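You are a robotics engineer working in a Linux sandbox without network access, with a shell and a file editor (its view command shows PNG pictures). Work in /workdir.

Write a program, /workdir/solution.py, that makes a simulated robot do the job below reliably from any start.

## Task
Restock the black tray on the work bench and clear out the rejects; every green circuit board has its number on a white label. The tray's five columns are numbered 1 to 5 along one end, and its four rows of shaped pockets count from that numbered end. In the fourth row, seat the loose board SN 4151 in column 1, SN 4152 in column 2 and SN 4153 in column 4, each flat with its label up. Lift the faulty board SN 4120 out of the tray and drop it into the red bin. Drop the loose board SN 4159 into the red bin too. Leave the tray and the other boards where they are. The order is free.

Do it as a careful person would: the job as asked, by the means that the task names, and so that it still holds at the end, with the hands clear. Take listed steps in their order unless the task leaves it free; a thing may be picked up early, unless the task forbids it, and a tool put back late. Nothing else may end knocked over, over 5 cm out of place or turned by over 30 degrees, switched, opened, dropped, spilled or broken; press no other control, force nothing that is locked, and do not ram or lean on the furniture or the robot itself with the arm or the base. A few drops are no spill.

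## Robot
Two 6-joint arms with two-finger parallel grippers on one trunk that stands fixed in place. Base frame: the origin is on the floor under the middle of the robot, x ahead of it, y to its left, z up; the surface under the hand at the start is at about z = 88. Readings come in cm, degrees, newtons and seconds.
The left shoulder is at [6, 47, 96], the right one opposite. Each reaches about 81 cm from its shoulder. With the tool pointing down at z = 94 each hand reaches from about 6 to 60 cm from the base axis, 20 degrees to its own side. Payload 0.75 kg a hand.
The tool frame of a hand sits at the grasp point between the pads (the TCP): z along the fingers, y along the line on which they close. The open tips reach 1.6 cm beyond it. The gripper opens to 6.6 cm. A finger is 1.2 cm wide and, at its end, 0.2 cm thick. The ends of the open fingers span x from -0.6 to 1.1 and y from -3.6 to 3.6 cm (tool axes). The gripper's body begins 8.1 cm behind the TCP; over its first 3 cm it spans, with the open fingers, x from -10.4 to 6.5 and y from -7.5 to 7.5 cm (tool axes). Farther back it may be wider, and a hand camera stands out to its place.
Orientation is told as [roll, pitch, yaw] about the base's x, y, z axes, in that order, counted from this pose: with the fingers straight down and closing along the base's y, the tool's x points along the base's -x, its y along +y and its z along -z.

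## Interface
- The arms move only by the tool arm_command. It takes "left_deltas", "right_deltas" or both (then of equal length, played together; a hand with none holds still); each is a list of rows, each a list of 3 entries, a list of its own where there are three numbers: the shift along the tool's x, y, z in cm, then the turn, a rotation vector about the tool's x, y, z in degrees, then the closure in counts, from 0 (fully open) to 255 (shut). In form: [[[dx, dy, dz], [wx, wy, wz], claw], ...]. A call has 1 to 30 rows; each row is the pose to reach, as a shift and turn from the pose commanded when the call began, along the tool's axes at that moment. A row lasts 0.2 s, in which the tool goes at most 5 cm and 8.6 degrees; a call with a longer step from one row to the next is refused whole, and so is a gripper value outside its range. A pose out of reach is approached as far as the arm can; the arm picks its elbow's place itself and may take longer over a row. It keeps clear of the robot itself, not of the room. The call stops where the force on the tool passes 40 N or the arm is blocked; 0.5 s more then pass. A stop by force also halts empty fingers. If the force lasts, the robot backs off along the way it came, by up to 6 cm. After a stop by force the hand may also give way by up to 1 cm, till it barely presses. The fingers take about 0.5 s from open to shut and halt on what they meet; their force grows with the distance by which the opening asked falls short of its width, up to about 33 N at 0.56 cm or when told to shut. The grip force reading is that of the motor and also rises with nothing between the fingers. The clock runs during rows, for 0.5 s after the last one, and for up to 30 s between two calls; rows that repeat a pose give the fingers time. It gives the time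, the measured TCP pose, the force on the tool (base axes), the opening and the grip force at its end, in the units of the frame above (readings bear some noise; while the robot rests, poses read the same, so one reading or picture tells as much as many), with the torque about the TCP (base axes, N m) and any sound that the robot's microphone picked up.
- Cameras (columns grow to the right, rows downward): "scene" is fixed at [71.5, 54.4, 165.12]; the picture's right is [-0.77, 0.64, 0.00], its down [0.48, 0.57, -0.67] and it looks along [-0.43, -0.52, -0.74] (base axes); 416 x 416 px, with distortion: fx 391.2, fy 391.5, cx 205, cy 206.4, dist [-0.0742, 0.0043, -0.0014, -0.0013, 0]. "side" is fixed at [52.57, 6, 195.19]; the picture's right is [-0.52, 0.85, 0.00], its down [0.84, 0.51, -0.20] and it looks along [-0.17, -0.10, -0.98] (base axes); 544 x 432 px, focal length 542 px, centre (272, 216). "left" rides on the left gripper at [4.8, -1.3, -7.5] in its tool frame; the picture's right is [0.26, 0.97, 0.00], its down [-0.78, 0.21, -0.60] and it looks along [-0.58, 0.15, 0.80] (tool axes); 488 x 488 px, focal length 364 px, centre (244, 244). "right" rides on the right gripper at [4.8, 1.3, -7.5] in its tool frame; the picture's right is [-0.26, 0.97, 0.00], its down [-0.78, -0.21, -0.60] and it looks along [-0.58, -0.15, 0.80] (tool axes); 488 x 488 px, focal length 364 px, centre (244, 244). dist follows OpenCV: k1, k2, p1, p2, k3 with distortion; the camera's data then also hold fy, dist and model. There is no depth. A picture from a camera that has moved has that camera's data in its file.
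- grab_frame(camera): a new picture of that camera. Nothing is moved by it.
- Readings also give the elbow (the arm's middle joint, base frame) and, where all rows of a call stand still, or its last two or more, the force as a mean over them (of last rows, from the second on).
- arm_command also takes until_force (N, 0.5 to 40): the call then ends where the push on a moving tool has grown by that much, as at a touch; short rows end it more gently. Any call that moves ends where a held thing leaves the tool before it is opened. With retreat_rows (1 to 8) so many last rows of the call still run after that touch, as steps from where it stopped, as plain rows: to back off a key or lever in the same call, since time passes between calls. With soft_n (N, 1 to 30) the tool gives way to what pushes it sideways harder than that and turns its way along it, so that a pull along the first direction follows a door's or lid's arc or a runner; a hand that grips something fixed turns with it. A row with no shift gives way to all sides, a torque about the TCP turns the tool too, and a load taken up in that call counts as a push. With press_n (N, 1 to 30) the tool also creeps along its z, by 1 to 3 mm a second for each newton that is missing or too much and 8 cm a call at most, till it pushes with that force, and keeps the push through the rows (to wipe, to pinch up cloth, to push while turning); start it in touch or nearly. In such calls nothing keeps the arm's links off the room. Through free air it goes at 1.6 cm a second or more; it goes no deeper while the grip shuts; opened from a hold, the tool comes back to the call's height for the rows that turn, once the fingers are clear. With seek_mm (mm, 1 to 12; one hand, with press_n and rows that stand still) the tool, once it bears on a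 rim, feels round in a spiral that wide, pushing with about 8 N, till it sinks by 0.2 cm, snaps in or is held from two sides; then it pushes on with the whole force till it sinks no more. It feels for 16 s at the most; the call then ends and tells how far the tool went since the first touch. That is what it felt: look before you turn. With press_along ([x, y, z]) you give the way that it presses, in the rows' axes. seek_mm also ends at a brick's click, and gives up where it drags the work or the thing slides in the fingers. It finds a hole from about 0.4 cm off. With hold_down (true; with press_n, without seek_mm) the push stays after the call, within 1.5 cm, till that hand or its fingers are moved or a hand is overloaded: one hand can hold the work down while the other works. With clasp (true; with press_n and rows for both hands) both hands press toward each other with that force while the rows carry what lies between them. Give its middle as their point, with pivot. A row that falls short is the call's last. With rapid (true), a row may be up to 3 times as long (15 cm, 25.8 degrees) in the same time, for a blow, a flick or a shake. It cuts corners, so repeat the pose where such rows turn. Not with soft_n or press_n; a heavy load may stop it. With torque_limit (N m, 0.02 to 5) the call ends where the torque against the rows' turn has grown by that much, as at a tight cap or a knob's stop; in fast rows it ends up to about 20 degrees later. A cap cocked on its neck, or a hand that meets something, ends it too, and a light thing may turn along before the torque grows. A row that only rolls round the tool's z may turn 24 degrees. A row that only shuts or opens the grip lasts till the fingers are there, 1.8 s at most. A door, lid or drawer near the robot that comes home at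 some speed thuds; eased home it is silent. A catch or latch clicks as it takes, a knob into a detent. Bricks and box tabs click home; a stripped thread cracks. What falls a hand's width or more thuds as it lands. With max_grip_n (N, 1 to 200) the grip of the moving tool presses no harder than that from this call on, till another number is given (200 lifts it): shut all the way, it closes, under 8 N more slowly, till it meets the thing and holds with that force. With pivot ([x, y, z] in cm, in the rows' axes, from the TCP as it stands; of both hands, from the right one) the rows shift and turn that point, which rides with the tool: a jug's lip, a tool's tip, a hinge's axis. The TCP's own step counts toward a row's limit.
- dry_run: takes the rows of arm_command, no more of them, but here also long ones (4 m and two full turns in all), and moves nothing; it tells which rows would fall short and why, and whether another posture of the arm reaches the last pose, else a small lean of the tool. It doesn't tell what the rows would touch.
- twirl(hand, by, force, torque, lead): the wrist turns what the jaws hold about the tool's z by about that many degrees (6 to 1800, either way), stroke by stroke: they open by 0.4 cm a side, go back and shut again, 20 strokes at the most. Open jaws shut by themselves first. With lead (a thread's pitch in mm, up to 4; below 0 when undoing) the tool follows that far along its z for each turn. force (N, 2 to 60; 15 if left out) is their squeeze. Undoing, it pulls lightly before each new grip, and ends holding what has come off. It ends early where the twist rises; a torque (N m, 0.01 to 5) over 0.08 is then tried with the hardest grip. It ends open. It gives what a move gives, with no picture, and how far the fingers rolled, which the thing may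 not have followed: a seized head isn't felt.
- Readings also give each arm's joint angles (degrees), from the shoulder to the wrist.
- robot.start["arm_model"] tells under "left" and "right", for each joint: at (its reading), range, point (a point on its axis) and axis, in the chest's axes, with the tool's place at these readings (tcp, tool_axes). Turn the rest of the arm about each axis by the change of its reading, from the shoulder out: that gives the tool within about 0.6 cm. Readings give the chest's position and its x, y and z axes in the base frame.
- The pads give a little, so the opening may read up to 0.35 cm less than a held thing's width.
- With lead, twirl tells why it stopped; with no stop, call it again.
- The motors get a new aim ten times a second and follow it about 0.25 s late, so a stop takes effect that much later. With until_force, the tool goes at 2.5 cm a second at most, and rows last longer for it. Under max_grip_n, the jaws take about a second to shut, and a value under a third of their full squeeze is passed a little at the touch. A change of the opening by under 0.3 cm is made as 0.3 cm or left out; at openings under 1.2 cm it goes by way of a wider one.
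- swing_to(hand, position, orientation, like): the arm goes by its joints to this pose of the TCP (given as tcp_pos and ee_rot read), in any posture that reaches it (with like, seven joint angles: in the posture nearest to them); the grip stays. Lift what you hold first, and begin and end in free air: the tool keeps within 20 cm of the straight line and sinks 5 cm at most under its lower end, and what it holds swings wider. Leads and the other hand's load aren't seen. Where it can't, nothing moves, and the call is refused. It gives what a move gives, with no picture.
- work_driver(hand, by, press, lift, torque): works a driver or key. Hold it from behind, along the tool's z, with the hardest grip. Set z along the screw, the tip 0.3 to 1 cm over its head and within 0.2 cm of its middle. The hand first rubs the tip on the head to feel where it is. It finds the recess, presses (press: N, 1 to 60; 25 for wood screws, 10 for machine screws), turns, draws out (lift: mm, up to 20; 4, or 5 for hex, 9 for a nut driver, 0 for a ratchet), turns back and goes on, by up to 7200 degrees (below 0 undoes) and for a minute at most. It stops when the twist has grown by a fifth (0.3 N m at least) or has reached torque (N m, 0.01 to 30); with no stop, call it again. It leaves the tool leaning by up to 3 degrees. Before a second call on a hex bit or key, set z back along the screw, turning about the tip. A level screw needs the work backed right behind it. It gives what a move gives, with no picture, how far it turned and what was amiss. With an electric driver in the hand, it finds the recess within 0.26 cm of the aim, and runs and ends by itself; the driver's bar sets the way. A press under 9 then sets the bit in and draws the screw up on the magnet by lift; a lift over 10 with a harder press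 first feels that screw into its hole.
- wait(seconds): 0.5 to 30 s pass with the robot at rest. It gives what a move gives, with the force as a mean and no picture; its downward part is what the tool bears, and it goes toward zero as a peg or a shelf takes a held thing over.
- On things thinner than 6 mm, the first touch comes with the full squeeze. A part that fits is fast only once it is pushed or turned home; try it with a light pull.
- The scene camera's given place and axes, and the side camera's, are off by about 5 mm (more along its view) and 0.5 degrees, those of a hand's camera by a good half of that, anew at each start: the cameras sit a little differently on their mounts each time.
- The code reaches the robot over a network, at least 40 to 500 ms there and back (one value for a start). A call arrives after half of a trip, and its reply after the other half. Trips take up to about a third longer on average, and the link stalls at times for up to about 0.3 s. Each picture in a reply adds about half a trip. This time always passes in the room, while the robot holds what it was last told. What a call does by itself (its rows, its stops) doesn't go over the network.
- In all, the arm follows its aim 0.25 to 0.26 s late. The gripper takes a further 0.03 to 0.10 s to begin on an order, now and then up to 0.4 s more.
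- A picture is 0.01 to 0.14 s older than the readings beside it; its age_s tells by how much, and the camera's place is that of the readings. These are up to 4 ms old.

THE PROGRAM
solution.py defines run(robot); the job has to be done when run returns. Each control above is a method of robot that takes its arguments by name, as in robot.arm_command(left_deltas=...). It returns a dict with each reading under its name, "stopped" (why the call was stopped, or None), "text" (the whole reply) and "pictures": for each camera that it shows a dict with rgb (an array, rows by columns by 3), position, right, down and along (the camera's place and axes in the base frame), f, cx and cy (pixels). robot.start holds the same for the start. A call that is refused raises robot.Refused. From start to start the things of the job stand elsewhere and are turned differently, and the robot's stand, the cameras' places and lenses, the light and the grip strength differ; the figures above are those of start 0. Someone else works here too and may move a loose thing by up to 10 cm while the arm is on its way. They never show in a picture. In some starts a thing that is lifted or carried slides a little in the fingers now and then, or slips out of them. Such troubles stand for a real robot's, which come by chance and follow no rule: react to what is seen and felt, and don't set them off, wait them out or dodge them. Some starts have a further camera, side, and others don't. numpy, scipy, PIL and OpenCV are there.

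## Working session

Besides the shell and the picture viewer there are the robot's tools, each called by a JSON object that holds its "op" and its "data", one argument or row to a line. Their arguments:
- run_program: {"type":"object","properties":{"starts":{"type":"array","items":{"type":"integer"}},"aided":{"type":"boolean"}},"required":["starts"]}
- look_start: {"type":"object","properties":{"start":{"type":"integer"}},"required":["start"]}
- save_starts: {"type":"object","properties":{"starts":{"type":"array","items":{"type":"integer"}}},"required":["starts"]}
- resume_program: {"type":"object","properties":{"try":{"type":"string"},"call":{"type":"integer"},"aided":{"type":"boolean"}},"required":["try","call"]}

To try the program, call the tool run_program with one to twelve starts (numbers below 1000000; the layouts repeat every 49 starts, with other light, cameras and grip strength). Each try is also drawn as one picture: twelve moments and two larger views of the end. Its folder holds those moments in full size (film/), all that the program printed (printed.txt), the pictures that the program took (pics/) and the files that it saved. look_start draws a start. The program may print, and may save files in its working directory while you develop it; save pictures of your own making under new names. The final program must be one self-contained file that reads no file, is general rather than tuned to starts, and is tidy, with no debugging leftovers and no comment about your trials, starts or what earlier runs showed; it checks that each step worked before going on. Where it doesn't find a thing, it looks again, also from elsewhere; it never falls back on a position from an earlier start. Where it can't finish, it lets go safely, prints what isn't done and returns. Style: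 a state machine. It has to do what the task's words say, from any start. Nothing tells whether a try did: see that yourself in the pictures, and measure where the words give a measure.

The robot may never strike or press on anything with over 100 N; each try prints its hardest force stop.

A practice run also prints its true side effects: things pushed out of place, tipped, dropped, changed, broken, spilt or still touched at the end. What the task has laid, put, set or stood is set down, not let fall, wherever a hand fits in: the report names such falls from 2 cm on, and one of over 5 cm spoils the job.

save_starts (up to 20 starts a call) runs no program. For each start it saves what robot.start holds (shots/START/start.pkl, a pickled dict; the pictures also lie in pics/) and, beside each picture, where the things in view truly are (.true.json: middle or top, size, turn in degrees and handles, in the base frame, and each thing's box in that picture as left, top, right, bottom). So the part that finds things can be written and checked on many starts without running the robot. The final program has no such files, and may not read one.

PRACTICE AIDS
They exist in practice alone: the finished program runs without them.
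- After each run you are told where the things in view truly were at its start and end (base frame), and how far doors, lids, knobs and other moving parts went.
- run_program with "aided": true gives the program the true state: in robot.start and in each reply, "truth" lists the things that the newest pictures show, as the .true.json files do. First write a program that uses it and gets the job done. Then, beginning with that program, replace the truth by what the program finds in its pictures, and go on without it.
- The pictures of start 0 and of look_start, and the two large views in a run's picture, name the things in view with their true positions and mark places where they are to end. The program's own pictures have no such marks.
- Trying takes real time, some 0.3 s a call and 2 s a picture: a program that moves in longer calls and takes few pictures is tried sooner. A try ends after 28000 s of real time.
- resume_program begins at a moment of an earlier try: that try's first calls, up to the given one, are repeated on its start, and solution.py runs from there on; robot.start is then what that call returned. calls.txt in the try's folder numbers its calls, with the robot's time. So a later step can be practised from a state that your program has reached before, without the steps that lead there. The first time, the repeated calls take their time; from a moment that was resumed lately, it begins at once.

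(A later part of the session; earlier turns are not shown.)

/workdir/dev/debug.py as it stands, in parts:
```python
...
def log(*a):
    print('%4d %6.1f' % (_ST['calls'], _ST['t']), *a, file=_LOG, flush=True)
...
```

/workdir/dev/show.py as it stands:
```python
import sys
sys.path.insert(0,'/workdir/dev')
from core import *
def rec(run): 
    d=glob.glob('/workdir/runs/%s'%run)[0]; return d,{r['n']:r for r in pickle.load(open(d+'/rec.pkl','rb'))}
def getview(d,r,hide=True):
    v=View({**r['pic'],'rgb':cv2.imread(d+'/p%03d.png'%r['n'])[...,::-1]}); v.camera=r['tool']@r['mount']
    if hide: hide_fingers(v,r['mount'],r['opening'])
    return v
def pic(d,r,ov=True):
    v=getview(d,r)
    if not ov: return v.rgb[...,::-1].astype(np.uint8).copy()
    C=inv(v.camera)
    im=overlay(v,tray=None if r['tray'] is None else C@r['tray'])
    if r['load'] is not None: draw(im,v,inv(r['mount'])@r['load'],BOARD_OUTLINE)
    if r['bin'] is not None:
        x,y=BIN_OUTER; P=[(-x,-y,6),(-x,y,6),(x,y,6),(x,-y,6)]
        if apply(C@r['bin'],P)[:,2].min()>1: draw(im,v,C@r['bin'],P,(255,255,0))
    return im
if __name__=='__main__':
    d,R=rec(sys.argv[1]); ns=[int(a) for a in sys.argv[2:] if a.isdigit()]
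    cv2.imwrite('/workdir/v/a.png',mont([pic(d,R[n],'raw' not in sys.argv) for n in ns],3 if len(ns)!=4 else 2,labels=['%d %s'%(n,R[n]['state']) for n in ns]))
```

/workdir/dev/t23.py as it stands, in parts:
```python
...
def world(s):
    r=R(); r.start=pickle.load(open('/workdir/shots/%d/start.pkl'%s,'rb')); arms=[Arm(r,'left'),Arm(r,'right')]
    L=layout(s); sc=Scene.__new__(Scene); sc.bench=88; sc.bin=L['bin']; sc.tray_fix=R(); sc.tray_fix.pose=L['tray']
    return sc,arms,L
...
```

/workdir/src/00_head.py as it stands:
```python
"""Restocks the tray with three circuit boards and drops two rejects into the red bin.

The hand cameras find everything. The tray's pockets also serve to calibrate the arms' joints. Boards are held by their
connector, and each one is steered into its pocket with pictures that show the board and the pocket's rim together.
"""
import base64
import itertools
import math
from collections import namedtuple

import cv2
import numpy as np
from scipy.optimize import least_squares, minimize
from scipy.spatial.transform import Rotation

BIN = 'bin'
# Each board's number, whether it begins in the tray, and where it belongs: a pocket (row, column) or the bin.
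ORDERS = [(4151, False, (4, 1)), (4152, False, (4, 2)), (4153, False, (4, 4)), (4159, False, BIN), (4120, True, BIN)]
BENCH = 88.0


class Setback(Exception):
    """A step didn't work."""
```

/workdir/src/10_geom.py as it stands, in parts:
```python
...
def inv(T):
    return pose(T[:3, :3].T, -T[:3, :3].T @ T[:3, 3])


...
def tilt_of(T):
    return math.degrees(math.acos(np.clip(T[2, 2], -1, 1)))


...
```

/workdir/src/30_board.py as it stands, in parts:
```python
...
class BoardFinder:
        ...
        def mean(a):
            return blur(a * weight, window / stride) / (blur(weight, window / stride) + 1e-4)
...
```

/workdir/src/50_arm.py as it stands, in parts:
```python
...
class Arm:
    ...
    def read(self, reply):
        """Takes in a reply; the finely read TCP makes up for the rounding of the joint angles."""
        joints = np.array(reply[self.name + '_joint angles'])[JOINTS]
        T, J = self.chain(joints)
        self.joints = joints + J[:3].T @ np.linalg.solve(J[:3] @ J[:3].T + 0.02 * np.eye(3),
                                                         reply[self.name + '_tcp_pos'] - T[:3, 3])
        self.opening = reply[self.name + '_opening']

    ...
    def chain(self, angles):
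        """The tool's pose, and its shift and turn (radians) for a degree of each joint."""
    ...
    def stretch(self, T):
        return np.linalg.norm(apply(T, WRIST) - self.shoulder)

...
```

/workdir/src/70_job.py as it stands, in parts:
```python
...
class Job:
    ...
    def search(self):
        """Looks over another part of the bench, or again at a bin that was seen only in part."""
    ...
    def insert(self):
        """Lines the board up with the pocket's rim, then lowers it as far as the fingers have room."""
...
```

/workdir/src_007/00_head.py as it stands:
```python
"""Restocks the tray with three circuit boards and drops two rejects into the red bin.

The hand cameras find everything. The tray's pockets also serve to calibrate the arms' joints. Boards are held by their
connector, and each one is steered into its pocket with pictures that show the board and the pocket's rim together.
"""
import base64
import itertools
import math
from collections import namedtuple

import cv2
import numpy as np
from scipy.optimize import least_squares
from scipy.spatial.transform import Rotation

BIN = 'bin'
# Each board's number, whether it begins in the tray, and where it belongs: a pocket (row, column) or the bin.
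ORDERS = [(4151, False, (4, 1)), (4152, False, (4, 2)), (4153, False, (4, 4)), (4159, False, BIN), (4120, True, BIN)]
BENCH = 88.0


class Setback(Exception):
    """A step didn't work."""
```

```bash
cd /workdir && awk '$1>=213 && $1<=229' runs/008_start2/log.txt | grep play | cut -c1-5,13-220; grep -v "  play" runs/008_start10/log.txt | grep -v "^.*  p[0-9]" | grep -v "steer\|mount" | cut -c1-5,13-210 | awk '$1>150' | head -90
```

```text
 214       play n2 [0.   0.   0.   0.   0.62 0.21] err [-0.   -0.02 -0.03 -0.    0.07  0.09] s0 [-0.08  0.49  0.12  0.01 -0.18  0.09] xyz [-0.01 -0.01  0.03]
 216       play n4 [ 0.    0.    2.57  0.   -3.67  0.  ] err [-0.05  0.   -0.68  0.22  0.06 -0.1 ] s0 [-0.07  0.51  0.15  0.01  0.13  0.11] xyz [0.2  0.28 0.34]
 217       play n2 [ 0.    0.    0.65 -0.27  0.   -0.47] err [ 0.12 -0.1  -0.25 -0.12 -0.5   0.07] s0 [-0.02  0.5   0.3  -0.2  -0.2   0.2 ] xyz [0.17 0.26 0.19]
 218       play n2 [0.   0.   0.54 0.   0.   0.44] err [-0.01 -0.04 -0.22 -0.   -0.07  0.26] s0 [-0.15  0.6   0.3  -0.08  0.2  -0.2 ] xyz [0.1  0.1  0.14]
 219       play n1 [ 0.    0.    0.    0.    0.47 -0.37] err [ 0.   -0.01  0.84 -0.1   0.06 -0.13] s0 [-0.14  0.63  0.3  -0.08  0.2  -0.06] xyz [-0.29 -0.37 -0.4 ]
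 220       play n3 [ 0.    0.   -0.81  0.    0.    0.  ] err [-0.02  0.04  0.77 -0.01  0.06 -0.2 ] s0 [-0.14  0.65 -0.3   0.02  0.14 -0.07] xyz [-0.28 -0.33 -0.41]
 221       play n3 [ 0.    0.   -0.81  0.    0.    0.  ] err [-0.04  0.04  0.12 -0.02  0.09  0.1 ] s0 [-0.13  0.61 -0.3   0.03  0.08  0.13] xyz [-0.04 -0.09 -0.09]
 223       play n2 [ 2.95  0.48  0.   -5.72 -0.26  4.82] err [ 0.08  0.02 -0.1   0.04 -0.05 -0.12] s0 [-0.09  0.57 -0.3   0.05 -0.01  0.03] xyz [-0.01  0.1   0.04]
 224       play n2 [ 0.    0.    0.   -0.18  0.47  0.38] err [ 0.19  0.25 -0.15 -0.33  0.22  0.62] s0 [ 0.12  0.88 -0.2  -0.2  -0.15  0.2 ] xyz [-0.01  0.02 -0.08]
 225       play n2 [ 0.    0.    0.    0.    0.   -0.26] err [ 0.02  0.02 -0.07  0.01  0.01 -0.04] s0 [-0.07  0.64 -0.04  0.13 -0.02 -0.2 ] xyz [0.01 0.04 0.02]
 226       play n2 [0.   0.   0.   0.   0.   0.26] err [ 0.01 -0.   -0.02  0.1  -0.02  0.04] s0 [-0.09  0.62  0.03  0.12 -0.03 -0.16] xyz [-0.02  0.04  0.01]
 227       play n2 [0.   0.   0.   0.   0.   0.22] err [-0.    0.03 -0.06  0.    0.01 -0.22] s0 [-0.1   0.62  0.06  0.02 -0.01  0.16] xyz [0.02 0.02 0.01]
 228       play n2 [0.   0.   0.   0.   0.   0.29] err [-0.01 -0.03  0.01  0.1  -0.08  0.11] s0 [-0.1   0.59  0.12  0.02 -0.02  0.2 ] xyz [-0.01  0.03  0.01]
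 151     watch True 4152 [ 49.85 -49.72  88.42] rpy[  -0.2   -0.  -175.4] d0.03 tip [-0.08  0.01  0.98] -90[ 0.3 -0.3 -0.1]
 153     watch True 4152 [ 49.84 -49.74  88.41] rpy[  -0.4   -0.6 -175.3] d0.03 tip [-0.05  0.01  0.06] -90[1.5 0.  0. ]
 154 LIFT 4152
 156 CARRY_TO_POCKET 4152
 161 INSERT 4152
 172 RELEASE 4152
 176     watch True 4152 [ 36.82 -22.72  91.38] rpy[-0.1  0.1 -0.8] d0.05 tip [-0.12 -0.23  5.7 ] -90[ 1.2 -1.   0. ]
 176 INSPECT 4152
 181     watch True 4159 [46.49 19.56 88.55] rpy[ 0.4  0.4 -0.3] d0.18 tip [ 2.84 -1.48  8.58] -90[-1.6 19.4  0.6]
 181 PREPARE 4159
 186     bin True True [33.86 15.45] 90
 186     grip ('left', -90, np.float64(3.9), np.float64(2.8), array([ 0.01, -0.  ,  0.01]), '-90[11.4 -0.1  0. ]', array([0.8 , 6.85, 8.13, 5.59]))
 186 APPROACH 4159
 190     watch True 4159 [46.44 19.57 88.49] rpy[-0.   0.3 -0.4] d0.08 tip [ 0.04 -0.13  8.95] -90[11.1 -0.  -0.2]
 190 TAKE 4159
 192     watch True 4159 [46.51 19.57 88.44] rpy[-0.4  0.3 -0.5] d0.08 tip [-0.04 -0.06  2.74] -90[11.6  0.   0.2]
 199     watch True 4159 [46.5  19.58 88.49] rpy[ 0.1  0.4 -0.4] d0.04 tip [0.11 0.05 1.17] -90[11.  -0.5  0. ]
 202     watch True 4159 [46.52 19.58 88.49] rpy[ 0.4  0.2 -0.4] d0.02 tip [-0.05 -0.   -0.08] -90[11.  -1.4  0.3]
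 203 LIFT 4159
 205 CARRY_TO_BIN 4159
 209     bin_is_at True 38.875 0.25
 209 DROP 4159
 214     green 29.6
 214 INSPECT 4159
 218     watch True None [46.4  10.65 88.43] rpy[ 0.3  0.1 -0.4] d0.18 tip [-0.03  0.85  9.9 ] -90[-16.2   5.5   3.1]
 218 INSPECT 4159
 220     watch True None [46.35 10.6  88.47] rpy[ 0.1  0.2 -0.5] d0.08 tip [ 0.24  2.21 10.32] -90[-11.1  -5.6 -28.3]
 220 INSPECT 4159
 222     watch True None [46.44 10.62 88.5 ] rpy[ 0.1  0.3 -0.4] d0.09 tip [ 0.79 -0.37  9.37] -90[-12.8  15.9  31.2]
 222 INSPECT 4159
 228     watch True 4118 [ 36.76 -15.32  91.44] rpy[ 0.3  0.6 -1.1] d0.14 tip [ 3.66 -1.7   4.85] -90[ 0.4 19.1  0.2]
 228 INSPECT 4159
 232     watch True 4120 [36.85 -0.62 91.53] rpy[ 0.3  0.4 -0.3] d0.23 tip [ 3.9  -1.46  5.24] -90[-0.4 18.8  0.2]
 232 PREPARE 4120
 237     bin True True [33.73 15.53] 90
 237     grip ('right', -90, np.float64(2.0), np.float64(2.87), array([0.06, 0.  , 0.03]), '-90[ 6.   4.8 -0.3]', array([ 3.57,  0.03, 11.73,  2.64]))
 237 APPROACH 4120
 242     watch True 4120 [36.87 -0.64 91.54] rpy[-0.2  0.4 -0.3] d0.03 tip [-0.12  0.07  5.09] -90[ 6.1  4.4 -0.7]
 242 TAKE 4120
 246     watch True 4120 [36.89 -0.61 91.53] rpy[ 0.  -0.1 -0.2] d0.03 tip [0.14 0.04 3.14] -90[6.1 3.9 0.1]
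 252     watch True 4120 [36.91 -0.64 91.53] rpy[-0.4 -0.2 -0.2] d0.03 tip [0.05 0.05 1.28] -90[ 6.6  4.9 -0.1]
 259     watch True 4120 [36.89 -0.62 91.47] rpy[-0.5 -0.2 -0.2] d0.06 tip [0.08 0.07 0.73] -90[ 4.4  8.3 -0.1]
 264 STOPPED stopped in row 4 (right hand): the force on the tool passed its limit at 40 N (the readings are from after the stop); the commanded pose is now the measured one
 264 SETBACK take the right arm was stopped: stopped in row 4 (right hand): the force on the tool passed its limit at 40 N (the readings are from after the stop); the commanded pose is now the measured o
 264 RECOVER 4120
 266 INSPECT 4120
 269     watch True 4120 [36.86 -0.64 91.53] rpy[ 0.2  0.6 -0.3] d0.07 tip [ 3.62 -1.61  5.62] -90[-0.5 19.8 -0.1]
 269 PREPARE 4120
 273     bin True True [33.62 15.44] 90
 273     grip ('right', 90, np.float64(9.8), np.float64(2.74), array([0.1 , 0.  , 0.05]), '90[-6.2 -0.2 -0. ]', array([ 3.45,  0.03, 11.47,  0.56]))
 273 APPROACH 4120
 278     watch True 4120 [36.85 -0.62 91.53] rpy[ 0.3  0.2 -0.4] d0.02 tip [0.09 0.27 5.52] 90[-5.3 -1.2 -0.5]
 278 TAKE 4120
 282     watch True 4120 [36.89 -0.62 91.53] rpy[ 0.3  0.1 -0.3] d0.04 tip [0.09 0.05 2.87] 90[-5.9  0.1  0. ]
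 284     watch True 4120 [36.91 -0.63 91.45] rpy[ 0.6 -0.5 -0.5] d0.08 tip [0.08 0.03 1.1 ] 90[-6.9  0.6 -0.3]
 290     watch True 4120 [36.92 -0.64 91.48] rpy[ 1.2 -0.2 -0.3] d0.03 tip [0.18 0.07 0.08] 90[-7.   0.8  0.2]
 291 LIFT 4120
 293 CARRY_TO_BIN 4120
 297     bin_is_at True 45.75 3.5625
 297 DROP 4120
 301 STOPPED stopped in row 4 (right hand): the force on the tool passed its limit at 40 N (the readings are from after the stop); the commanded pose is now the measured one
 301 SETBACK drop the right arm was stopped: stopped in row 4 (right hand): the force on the tool passed its limit at 40 N (the readings are from after the stop); the commanded pose is now the measured o
 301 RECOVER 4120
 302 STOPPED stopped in row 5 (right hand): the force on the tool passed its limit at 40 N (the readings are from after the stop); the commanded pose is now the measured one
 302 SETBACK recover the right arm was stopped: stopped in row 5 (right hand): the force on the tool passed its limit at 40 N (the readings are from after the stop); the commanded pose is now the measure
 302 RECOVER 4120
 303 STOPPED stopped in row 5 (right hand): the force on the tool passed its limit at 40 N (the readings are from after the stop); the commanded pose is now the measured one
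 303 SETBACK recover the right arm was stopped: stopped in row 5 (right hand): the force on the tool passed its limit at 40 N (the readings are from after the stop); the commanded pose is now the measure
 303 RECOVER 4120
 305 INSPECT 4120
 311     watch False 4120 [33.88 17.31 93.65] rpy[-15.2 -28.7  95.1] d0.00 tip [ 6.15 -2.41  3.45] -90[28.2 35.5  1.1]
 311     scan [((46.2, 10.6, 88.7), -1, None), ((33.9, 17.3, 93.7), 95, 4120), ((35.9, 18.4, 89.8), 91, 4120), ((33.7, 13.9, 89.0), -91, 4159)] [(2, 5), (2, 3), (2, 4), (3, 4), (3, 5), (4, 3), (4, 1), (4
 311 SEEK 4120
 314     scan [((46.2, 10.6, 88.7), -1, None), ((33.9, 17.3, 93.7), 95, 4120), ((35.9, 18.5, 89.8), 91, 4120), ((33.7, 14.0, 88.9), -91, 4159)] [(2, 5), (2, 3), (2, 4), (3, 4), (3, 5), (4, 3), (4, 1), (4
 314 INSPECT 4120
 317     watch True 4120 [35.96 18.38 89.79] rpy[18.   0.3 91.2] d0.12 tip [3.35 0.94 7.82] -90[-0.1  1.8 -0.1]
 317 SEARCH 4120
 319     scan [((46.3, 10.6, 88.5), -1, None), ((33.6, 13.9, 88.6), -91, 4159), ((35.9, 18.4, 89.6), 91, 4120)] [(2, 5), (2, 3), (2, 4), (3, 4), (3, 5), (4, 3), (4, 1), (4, 2)]
 319 SEARCH 4120
 323     scan [((46.3, 10.6, 88.5), -1, None), ((33.6, 13.9, 88.6), -91, 4159), ((35.9, 18.4, 89.6), 91, 4120)] [(2, 5), (2, 3), (2, 4), (3, 4), (3, 5), (4, 3), (4, 1), (4, 2)]
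 323 SEARCH 4120
 326     scan [((46.3, 10.6, 88.5), -1, None), ((33.6, 13.9, 88.6), -91, 4159), ((35.9, 18.3, 89.6), 91, 4120)] [(2, 5), (2, 3), (2, 4), (3, 4), (3, 5), (4, 3), (4, 1), (4, 2)]
 326 SEARCH 4120
 329     scan [((46.3, 10.6, 88.5), -1, None), ((33.6, 13.9, 88.6), -91, 4159), ((35.9, 18.3, 89.6), 91, 4120)] [(2, 5), (2, 3), (2, 4), (3, 4), (3, 5), (4, 3), (4, 1), (4, 2)]
 329 SEARCH 4120
 332     scan [((46.4, 10.2, 87.9), -1, None), ((33.6, 13.9, 88.6), -91, 4159), ((35.9, 18.3, 89.6), 91, 4120)] [(2, 5), (2, 3), (2, 4), (3, 4), (3, 5), (4, 3), (4, 1), (4, 2)]
 332 SEARCH 4120
 335     scan [((46.4, 10.2, 87.9), -1, None), ((33.6, 13.9, 88.6), -91, 4159), ((35.9, 18.3, 89.6), 91, 4120)] [(2, 5), (2, 3), (2, 4), (3, 4), (3, 5), (4, 3), (4, 1), (4, 2)]
 335 SEARCH 4120
 338     scan [((46.3, 10.6, 88.5), -1, None), ((33.6, 14.0, 88.8), -91, 4159), ((35.9, 18.4, 89.7), 91, 4120)] [(2, 5), (2, 3), (2, 4), (3, 4), (3, 5), (4, 3), (4, 1), (4, 2)]
```

```bash
cd /workdir && awk '$1>=253 && $1<=265 || $1>=298 && $1<=305' runs/008_start10/log.txt | grep "play\| p[0-9]" | cut -c1-5,13-200; python3 - <<'EOF'
import sys; sys.path.insert(0,'/workdir/dev')
from show import *
d,R=rec('008_start10')
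for n,r in R.items():
    if 214<=r['calls']<=222 or 250<r['calls']<312: print(n,r['calls'],r['state'],r['joints'])
EOF
sed -n 262,266p runs/008_start10/calls.txt | cut -c1-200
```

```text
 253       play n4 [ 0.    0.    2.38  0.   -2.46 -0.42] err [-0.01 -0.47 -0.25  0.13  0.07 -0.28] s0 [-0.14 -0.62 -0.21  0.02 -0.2  -0.2 ] xyz [0.02 0.1  0.57]
 254       play n2 [ 0.    0.    1.09 -0.21 -0.98  0.  ] err [-0.03 -0.79  0.31  0.3  -0.43 -0.2 ] s0 [-0.13 -0.15  0.3  -0.11 -0.2   0.08] xyz [-0.03  0.09  0.59]
 255       play n2 [ 0.    0.    1.11 -0.2  -1.03  0.  ] err [-0.   -0.68  0.08  0.2  -0.23  0.1 ] s0 [-0.1   0.64 -0.01 -0.2   0.2   0.2 ] xyz [-0.01  0.1   0.6 ]
 256       play n2 [ 0.    0.    1.13 -0.16 -1.04  0.  ] err [ 0.03 -0.51 -0.26  0.07  0.07 -0.  ] s0 [-0.1   0.9   0.22 -0.2   0.03  0.1 ] xyz [0.01 0.11 0.61]
 257       play n2 [ 0.    0.    1.18  0.   -1.05  0.  ] err [ 0.03 -0.92  0.42 -0.03 -0.64  0.  ] s0 [-0.13  0.9   0.3  -0.2  -0.2   0.1 ] xyz [0.04 0.07 0.63]
 258       play n2 [0.   0.69 0.   0.   0.18 0.  ] err [ 0.02 -0.7   0.01  0.01 -0.16  0.1 ] s0 [-0.15  0.9  -0.12 -0.17  0.2   0.1 ] xyz [0.03 0.07 0.64]
 259   p73 r tcp[33.66 -2.03 94.23] op2.91 tray d[-0.02  0.02 -0.05] 0.11 sd[0.01 0.02 0.03] 
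 260       play n3 [ 0.    0.76  0.    0.    0.   -0.28] err [-0.03 -0.75  0.    0.09 -0.    0.18] s0 [-0.17  0.9  -0.14 -0.18  0.2   0.  ] xyz [0.02 0.02 0.69]
 261       play n3 [ 0.    0.75  0.    0.    0.   -0.22] err [-0.02 -0.66 -0.12  0.03  0.09  0.12] s0 [-0.14  0.9  -0.14 -0.2   0.2  -0.2 ] xyz [0.04 0.03 0.67]
 262       play n3 [ 0.    0.74  0.    0.    0.   -0.16] err [-0.03 -0.66 -0.1   0.09  0.11 -0.04] s0 [-0.11  0.9  -0.02 -0.2   0.11 -0.2 ] xyz [0.02 0.02 0.67]
 263       play n2 [0.   0.73 0.   0.   0.   0.  ] err [-0.09 -0.7  -0.01  0.21 -0.03 -0.2 ] s0 [-0.08  0.9   0.08 -0.2   0.   -0.16] xyz [0.03 0.03 0.66]
 265       play n6 [-0.   -0.55 -4.8  -0.11  5.3   0.78] err [-0.02  0.46  0.23 -0.1  -0.18  0.22] s0 [0. 0. 0. 0. 0. 0.] xyz [ 0.04 -0.04 -0.55]
 298       play n12 [-0.38  6.41 -0.44  0.5   1.51 -0.2 ] err [-0.02  0.12 -0.25  0.1  -0.26 -0.5 ] s0 [-0.08  0.7   0.3   0.1  -0.2  -0.1 ] xyz [0.05 0.14 0.07]
 300       play n6 [ 0.    0.69 -5.15  0.05  4.46 -0.12] err [ 0.    0.14 -0.18 -0.05  0.09 -0.08] s0 [-0.18  0.78 -0.05  0.1   0.2   0.2 ] xyz [ 0.02  0.01 -0.06]
 304       play n6 [-0.01 -3.48  2.12 -0.01 -2.35 -0.04] err [ 0.    1.68 -0.68 -0.19  0.39  0.14] s0 [0. 0. 0. 0. 0. 0.] xyz [ 0.12  0.12 -1.54]
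 305       play n2 [-0.   -0.96  0.69 -0.   -0.76 -0.01] err [-0.08  0.08 -0.28 -0.02  0.15 -0.09] s0 [-0.13 -0.9   0.3   0.06 -0.2  -0.2 ] xyz [ 0.1  -0.01  0.08]
63 214 drop [  49.93    5.45   96.95   -5.09   73.56 -126.3 ]
64 218 inspect [ 51.51  29.07  61.43 -17.59  83.14 -37.1 ]
65 220 inspect [ 46.37  24.56  66.79  -8.41  78.21 -10.9 ]
66 222 inspect [ 53.31  37.83  48.18 -21.68  92.97 -65.9 ]
72 252 take [ 56.19  37.41  56.02   6.3   84.32 144.7 ]
73 259 take [ 56.22  34.02  63.23   6.41  76.61 144.  ]
74 269 inspect [ 49.92  24.77  71.3   12.41  66.91 135.8 ]
75 273 prepare [ 38.7   22.77  50.66  13.7  114.28  49.9 ]
76 278 approach [ 57.73  43.21  37.2    3.91  99.19 -32.5 ]
77 282 take [ 57.67  43.36  42.08   3.63  95.6  -32.6 ]
78 284 take [ 57.6   43.4   45.64   3.8   92.34 -33.1 ]
79 290 take [ 57.26  43.43  47.51   4.38  90.3  -33.3 ]
80 293 lift [ 57.51  44.36  43.47   5.01  94.19 -32.8 ]
81 297 carry_to_bin [  66.56   44.71   37.5    -3.59   59.9  -114.8 ]
82 311 inspect [ 37.22  25.07  68.56  12.2  101.97  48.1 ]
262 590.4 s arm_command
263 591.8 s arm_command
264 593.1 s arm_command
265 595.3 s arm_command
266 597.1 s arm_command
```

```bash
cd /workdir && cat > dev/t24.py <<'EOF'
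import sys; sys.path.insert(0,'/workdir/dev')
from t23 import *
from show import rec
sc,arms,L=world(10); a=arms[1]
for e in (10,20,25,30,35,40,45,50,60):
    q=np.array([66.56,44.71,e,-3.59,59.9,-114.8]); T,J=a.chain(q); J=np.degrees(J); F=np.linalg.inv(J.T)[:3]*100
    print(e,'stretch %.2f'%a.stretch(T),'N per Nm',np.linalg.norm(F,axis=0))
d,R=rec('008_start10'); r=R[81]; a.offsets=r['offsets']; print(r['offsets'],a.stretch(r['tool']),r['tool'][:3,3],tilt_of(r['tool']@r['load']))
EOF
python3 dev/t24.py; python3 dev/show.py 008_start10 64 65 72 73 81 82
```

```text
10 stretch 60.57 N per Nm [  2.01 152.14 307.23   6.02 154.8   11.39]
20 stretch 60.40 N per Nm [ 1.91 21.45 43.19  1.98 21.82  2.54]
25 stretch 60.14 N per Nm [ 1.87 13.74 27.54  1.74 13.98  2.26]
30 stretch 59.77 N per Nm [ 1.84 10.16 20.25  1.56 10.34  2.18]
35 stretch 59.28 N per Nm [ 1.82  8.11 16.03  1.4   8.25  2.15]
40 stretch 58.68 N per Nm [ 1.81  6.79 13.29  1.24  6.91  2.14]
45 stretch 57.97 N per Nm [ 1.81  5.88 11.37  1.08  5.99  2.13]
50 stretch 57.15 N per Nm [1.81 5.22 9.95 0.92 5.31 2.12]
60 stretch 55.18 N per Nm [1.84 4.35 8.   0.59 4.42 2.08]
[-0.72 -0.5   0.44  1.55  2.16  0.34] 58.94374782204554 [ 33.86  13.47 101.26] 39.261388228284225
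```

View /workdir/v/a.png

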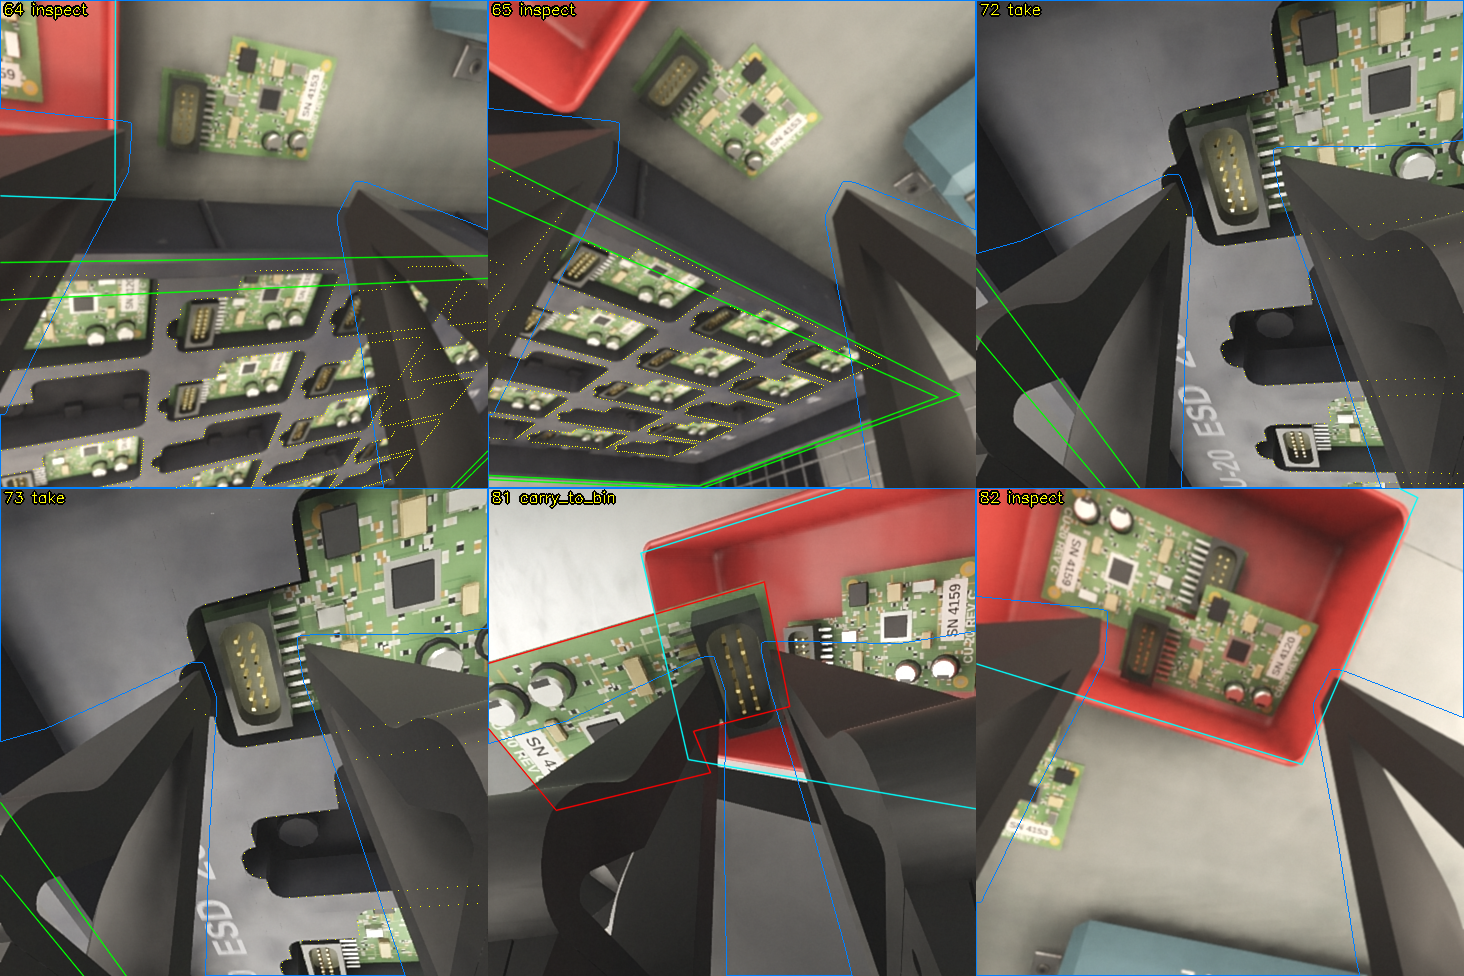

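```bash
cd /workdir && python3 - <<'EOF'
import glob,re,numpy as np
np.set_printoptions(precision=2,suppress=True,linewidth=200)
E=[];S={}
for f in sorted(glob.glob('runs/008_*/log.txt')):
    L=open(f).read().split('\n'); 
    for i,l in enumerate(L):
        m=re.search(r'steer h(\S+) mean \[(.*?)\] max \[(.*?)\]',l)
        if m: S.setdefault(m[1],[]).append(np.r_[np.fromstring(m[2],sep=' '),np.fromstring(m[3],sep=' ')])
        m=re.search(r'play n(\d+) \[(.*?)\] err \[(.*?)\] s0 \[(.*?)\] xyz \[(.*?)\]',l)
        if m: E.append(np.r_[int(m[1]),*[np.fromstring(m[k],sep=' ') for k in (2,3,4,5)]])
for h,v in S.items(): v=np.array(v); print(h,len(v),'rms',np.sqrt((v[:,:3]**2).mean(0)),'max',v[:,3:].max(0))
E=np.array(E); d,e,s,x=E[:,1:7],E[:,7:13],E[:,13:19],E[:,19:]
print(len(E))
big=np.abs(d).max(1)
for lo,hi in ((0,1),(1,3),(3,6),(6,15),(15,400)):
    for name,k in (('all',(d!=0).sum(1)>=5),('sub',(d!=0).sum(1)<5)):
        m=(big>=lo)&(big<hi)&k
        if m.sum()>3: print(lo,hi,name,m.sum(),'xyz rms',np.sqrt((x[m]**2).mean(0)),'p90',np.percentile(np.abs(x[m]),90,axis=0))
for j in range(6):
    o='j%d'%j
    for name,m in (('same',(d[:,j]*s[:,j]>0)),('rev',(d[:,j]*s[:,j]<0))):
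        for lo,hi in ((.1,1),(1,4),(4,400)):
            k=m&(np.abs(d[:,j])>lo)&(np.abs(d[:,j])<=hi); v=(e[k,j]*np.sign(d[k,j]))
            o+=' | %s%g n%d %.2f+-%.2f'%(name,hi,k.sum(),np.median(v),v.std())
    k=(d[:,j]==0); print(o,'| idle %.2f'%e[k,j].std())
EOF
```

```text
3.20 24 rms [0.09 0.1  0.2 ] max [0.23 0.23 0.71]
1.80 33 rms [0.04 0.05 0.14] max [0.12 0.22 0.5 ]
0.70 24 rms [0.05 0.06 0.13] max [0.13 0.18 0.69]
-0.05 21 rms [0.04 0.04 0.08] max [0.14 0.1  0.3 ]
1538
0 1 all 41 xyz rms [0.1  0.07 0.27] p90 [0.15 0.1  0.4 ]
0 1 sub 328 xyz rms [0.08 0.07 0.16] p90 [0.13 0.1  0.26]
1 3 all 23 xyz rms [0.1  0.09 0.4 ] p90 [0.16 0.13 0.63]
1 3 sub 95 xyz rms [0.08 0.09 0.25] p90 [0.14 0.14 0.44]
3 6 all 94 xyz rms [0.13 0.1  0.45] p90 [0.22 0.17 0.75]
3 6 sub 62 xyz rms [0.11 0.08 0.3 ] p90 [0.22 0.12 0.5 ]
6 15 all 149 xyz rms [0.1  0.1  0.27] p90 [0.15 0.17 0.42]
6 15 sub 37 xyz rms [0.1  0.07 0.25] p90 [0.09 0.09 0.38]
15 400 all 706 xyz rms [0.14 0.16 0.35] p90 [0.22 0.27 0.58]
j0 | same1 n96 -0.09+-0.19 | same4 n66 0.03+-0.17 | same400 n375 0.24+-0.32 | rev1 n45 0.16+-0.15 | rev4 n28 0.18+-0.15 | rev400 n192 0.39+-0.41 | idle 0.08
j1 | same1 n78 -0.08+-0.47 | same4 n177 0.12+-0.31 | same400 n311 0.32+-0.52 | rev1 n78 -0.17+-0.50 | rev4 n142 -0.08+-0.42 | rev400 n274 0.10+-0.48 | idle 0.12
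j2 | same1 n177 -0.08+-0.46 | same4 n174 -0.10+-0.47 | same400 n411 0.02+-0.52 | rev1 n46 -0.03+-0.41 | rev4 n106 -0.23+-0.35 | rev400 n348 -0.18+-0.49 | idle 0.20
j3 | same1 n272 -0.04+-0.30 | same4 n73 -0.04+-0.48 | same400 n240 0.01+-0.43 | rev1 n85 0.14+-0.34 | rev4 n53 0.25+-0.59 | rev400 n262 -0.04+-0.61 | idle 0.15
j4 | same1 n209 -0.04+-0.33 | same4 n153 -0.09+-0.32 | same400 n377 0.01+-0.30 | rev1 n99 0.07+-0.29 | rev4 n131 -0.02+-0.30 | rev400 n361 -0.08+-0.33 | idle 0.25
j5 | same1 n282 -0.02+-0.24 | same4 n38 -0.10+-0.35 | same400 n394 0.03+-0.39 | rev1 n107 0.09+-0.23 | rev4 n27 -0.06+-0.26 | rev400 n264 0.14+-0.49 | idle 0.13
```

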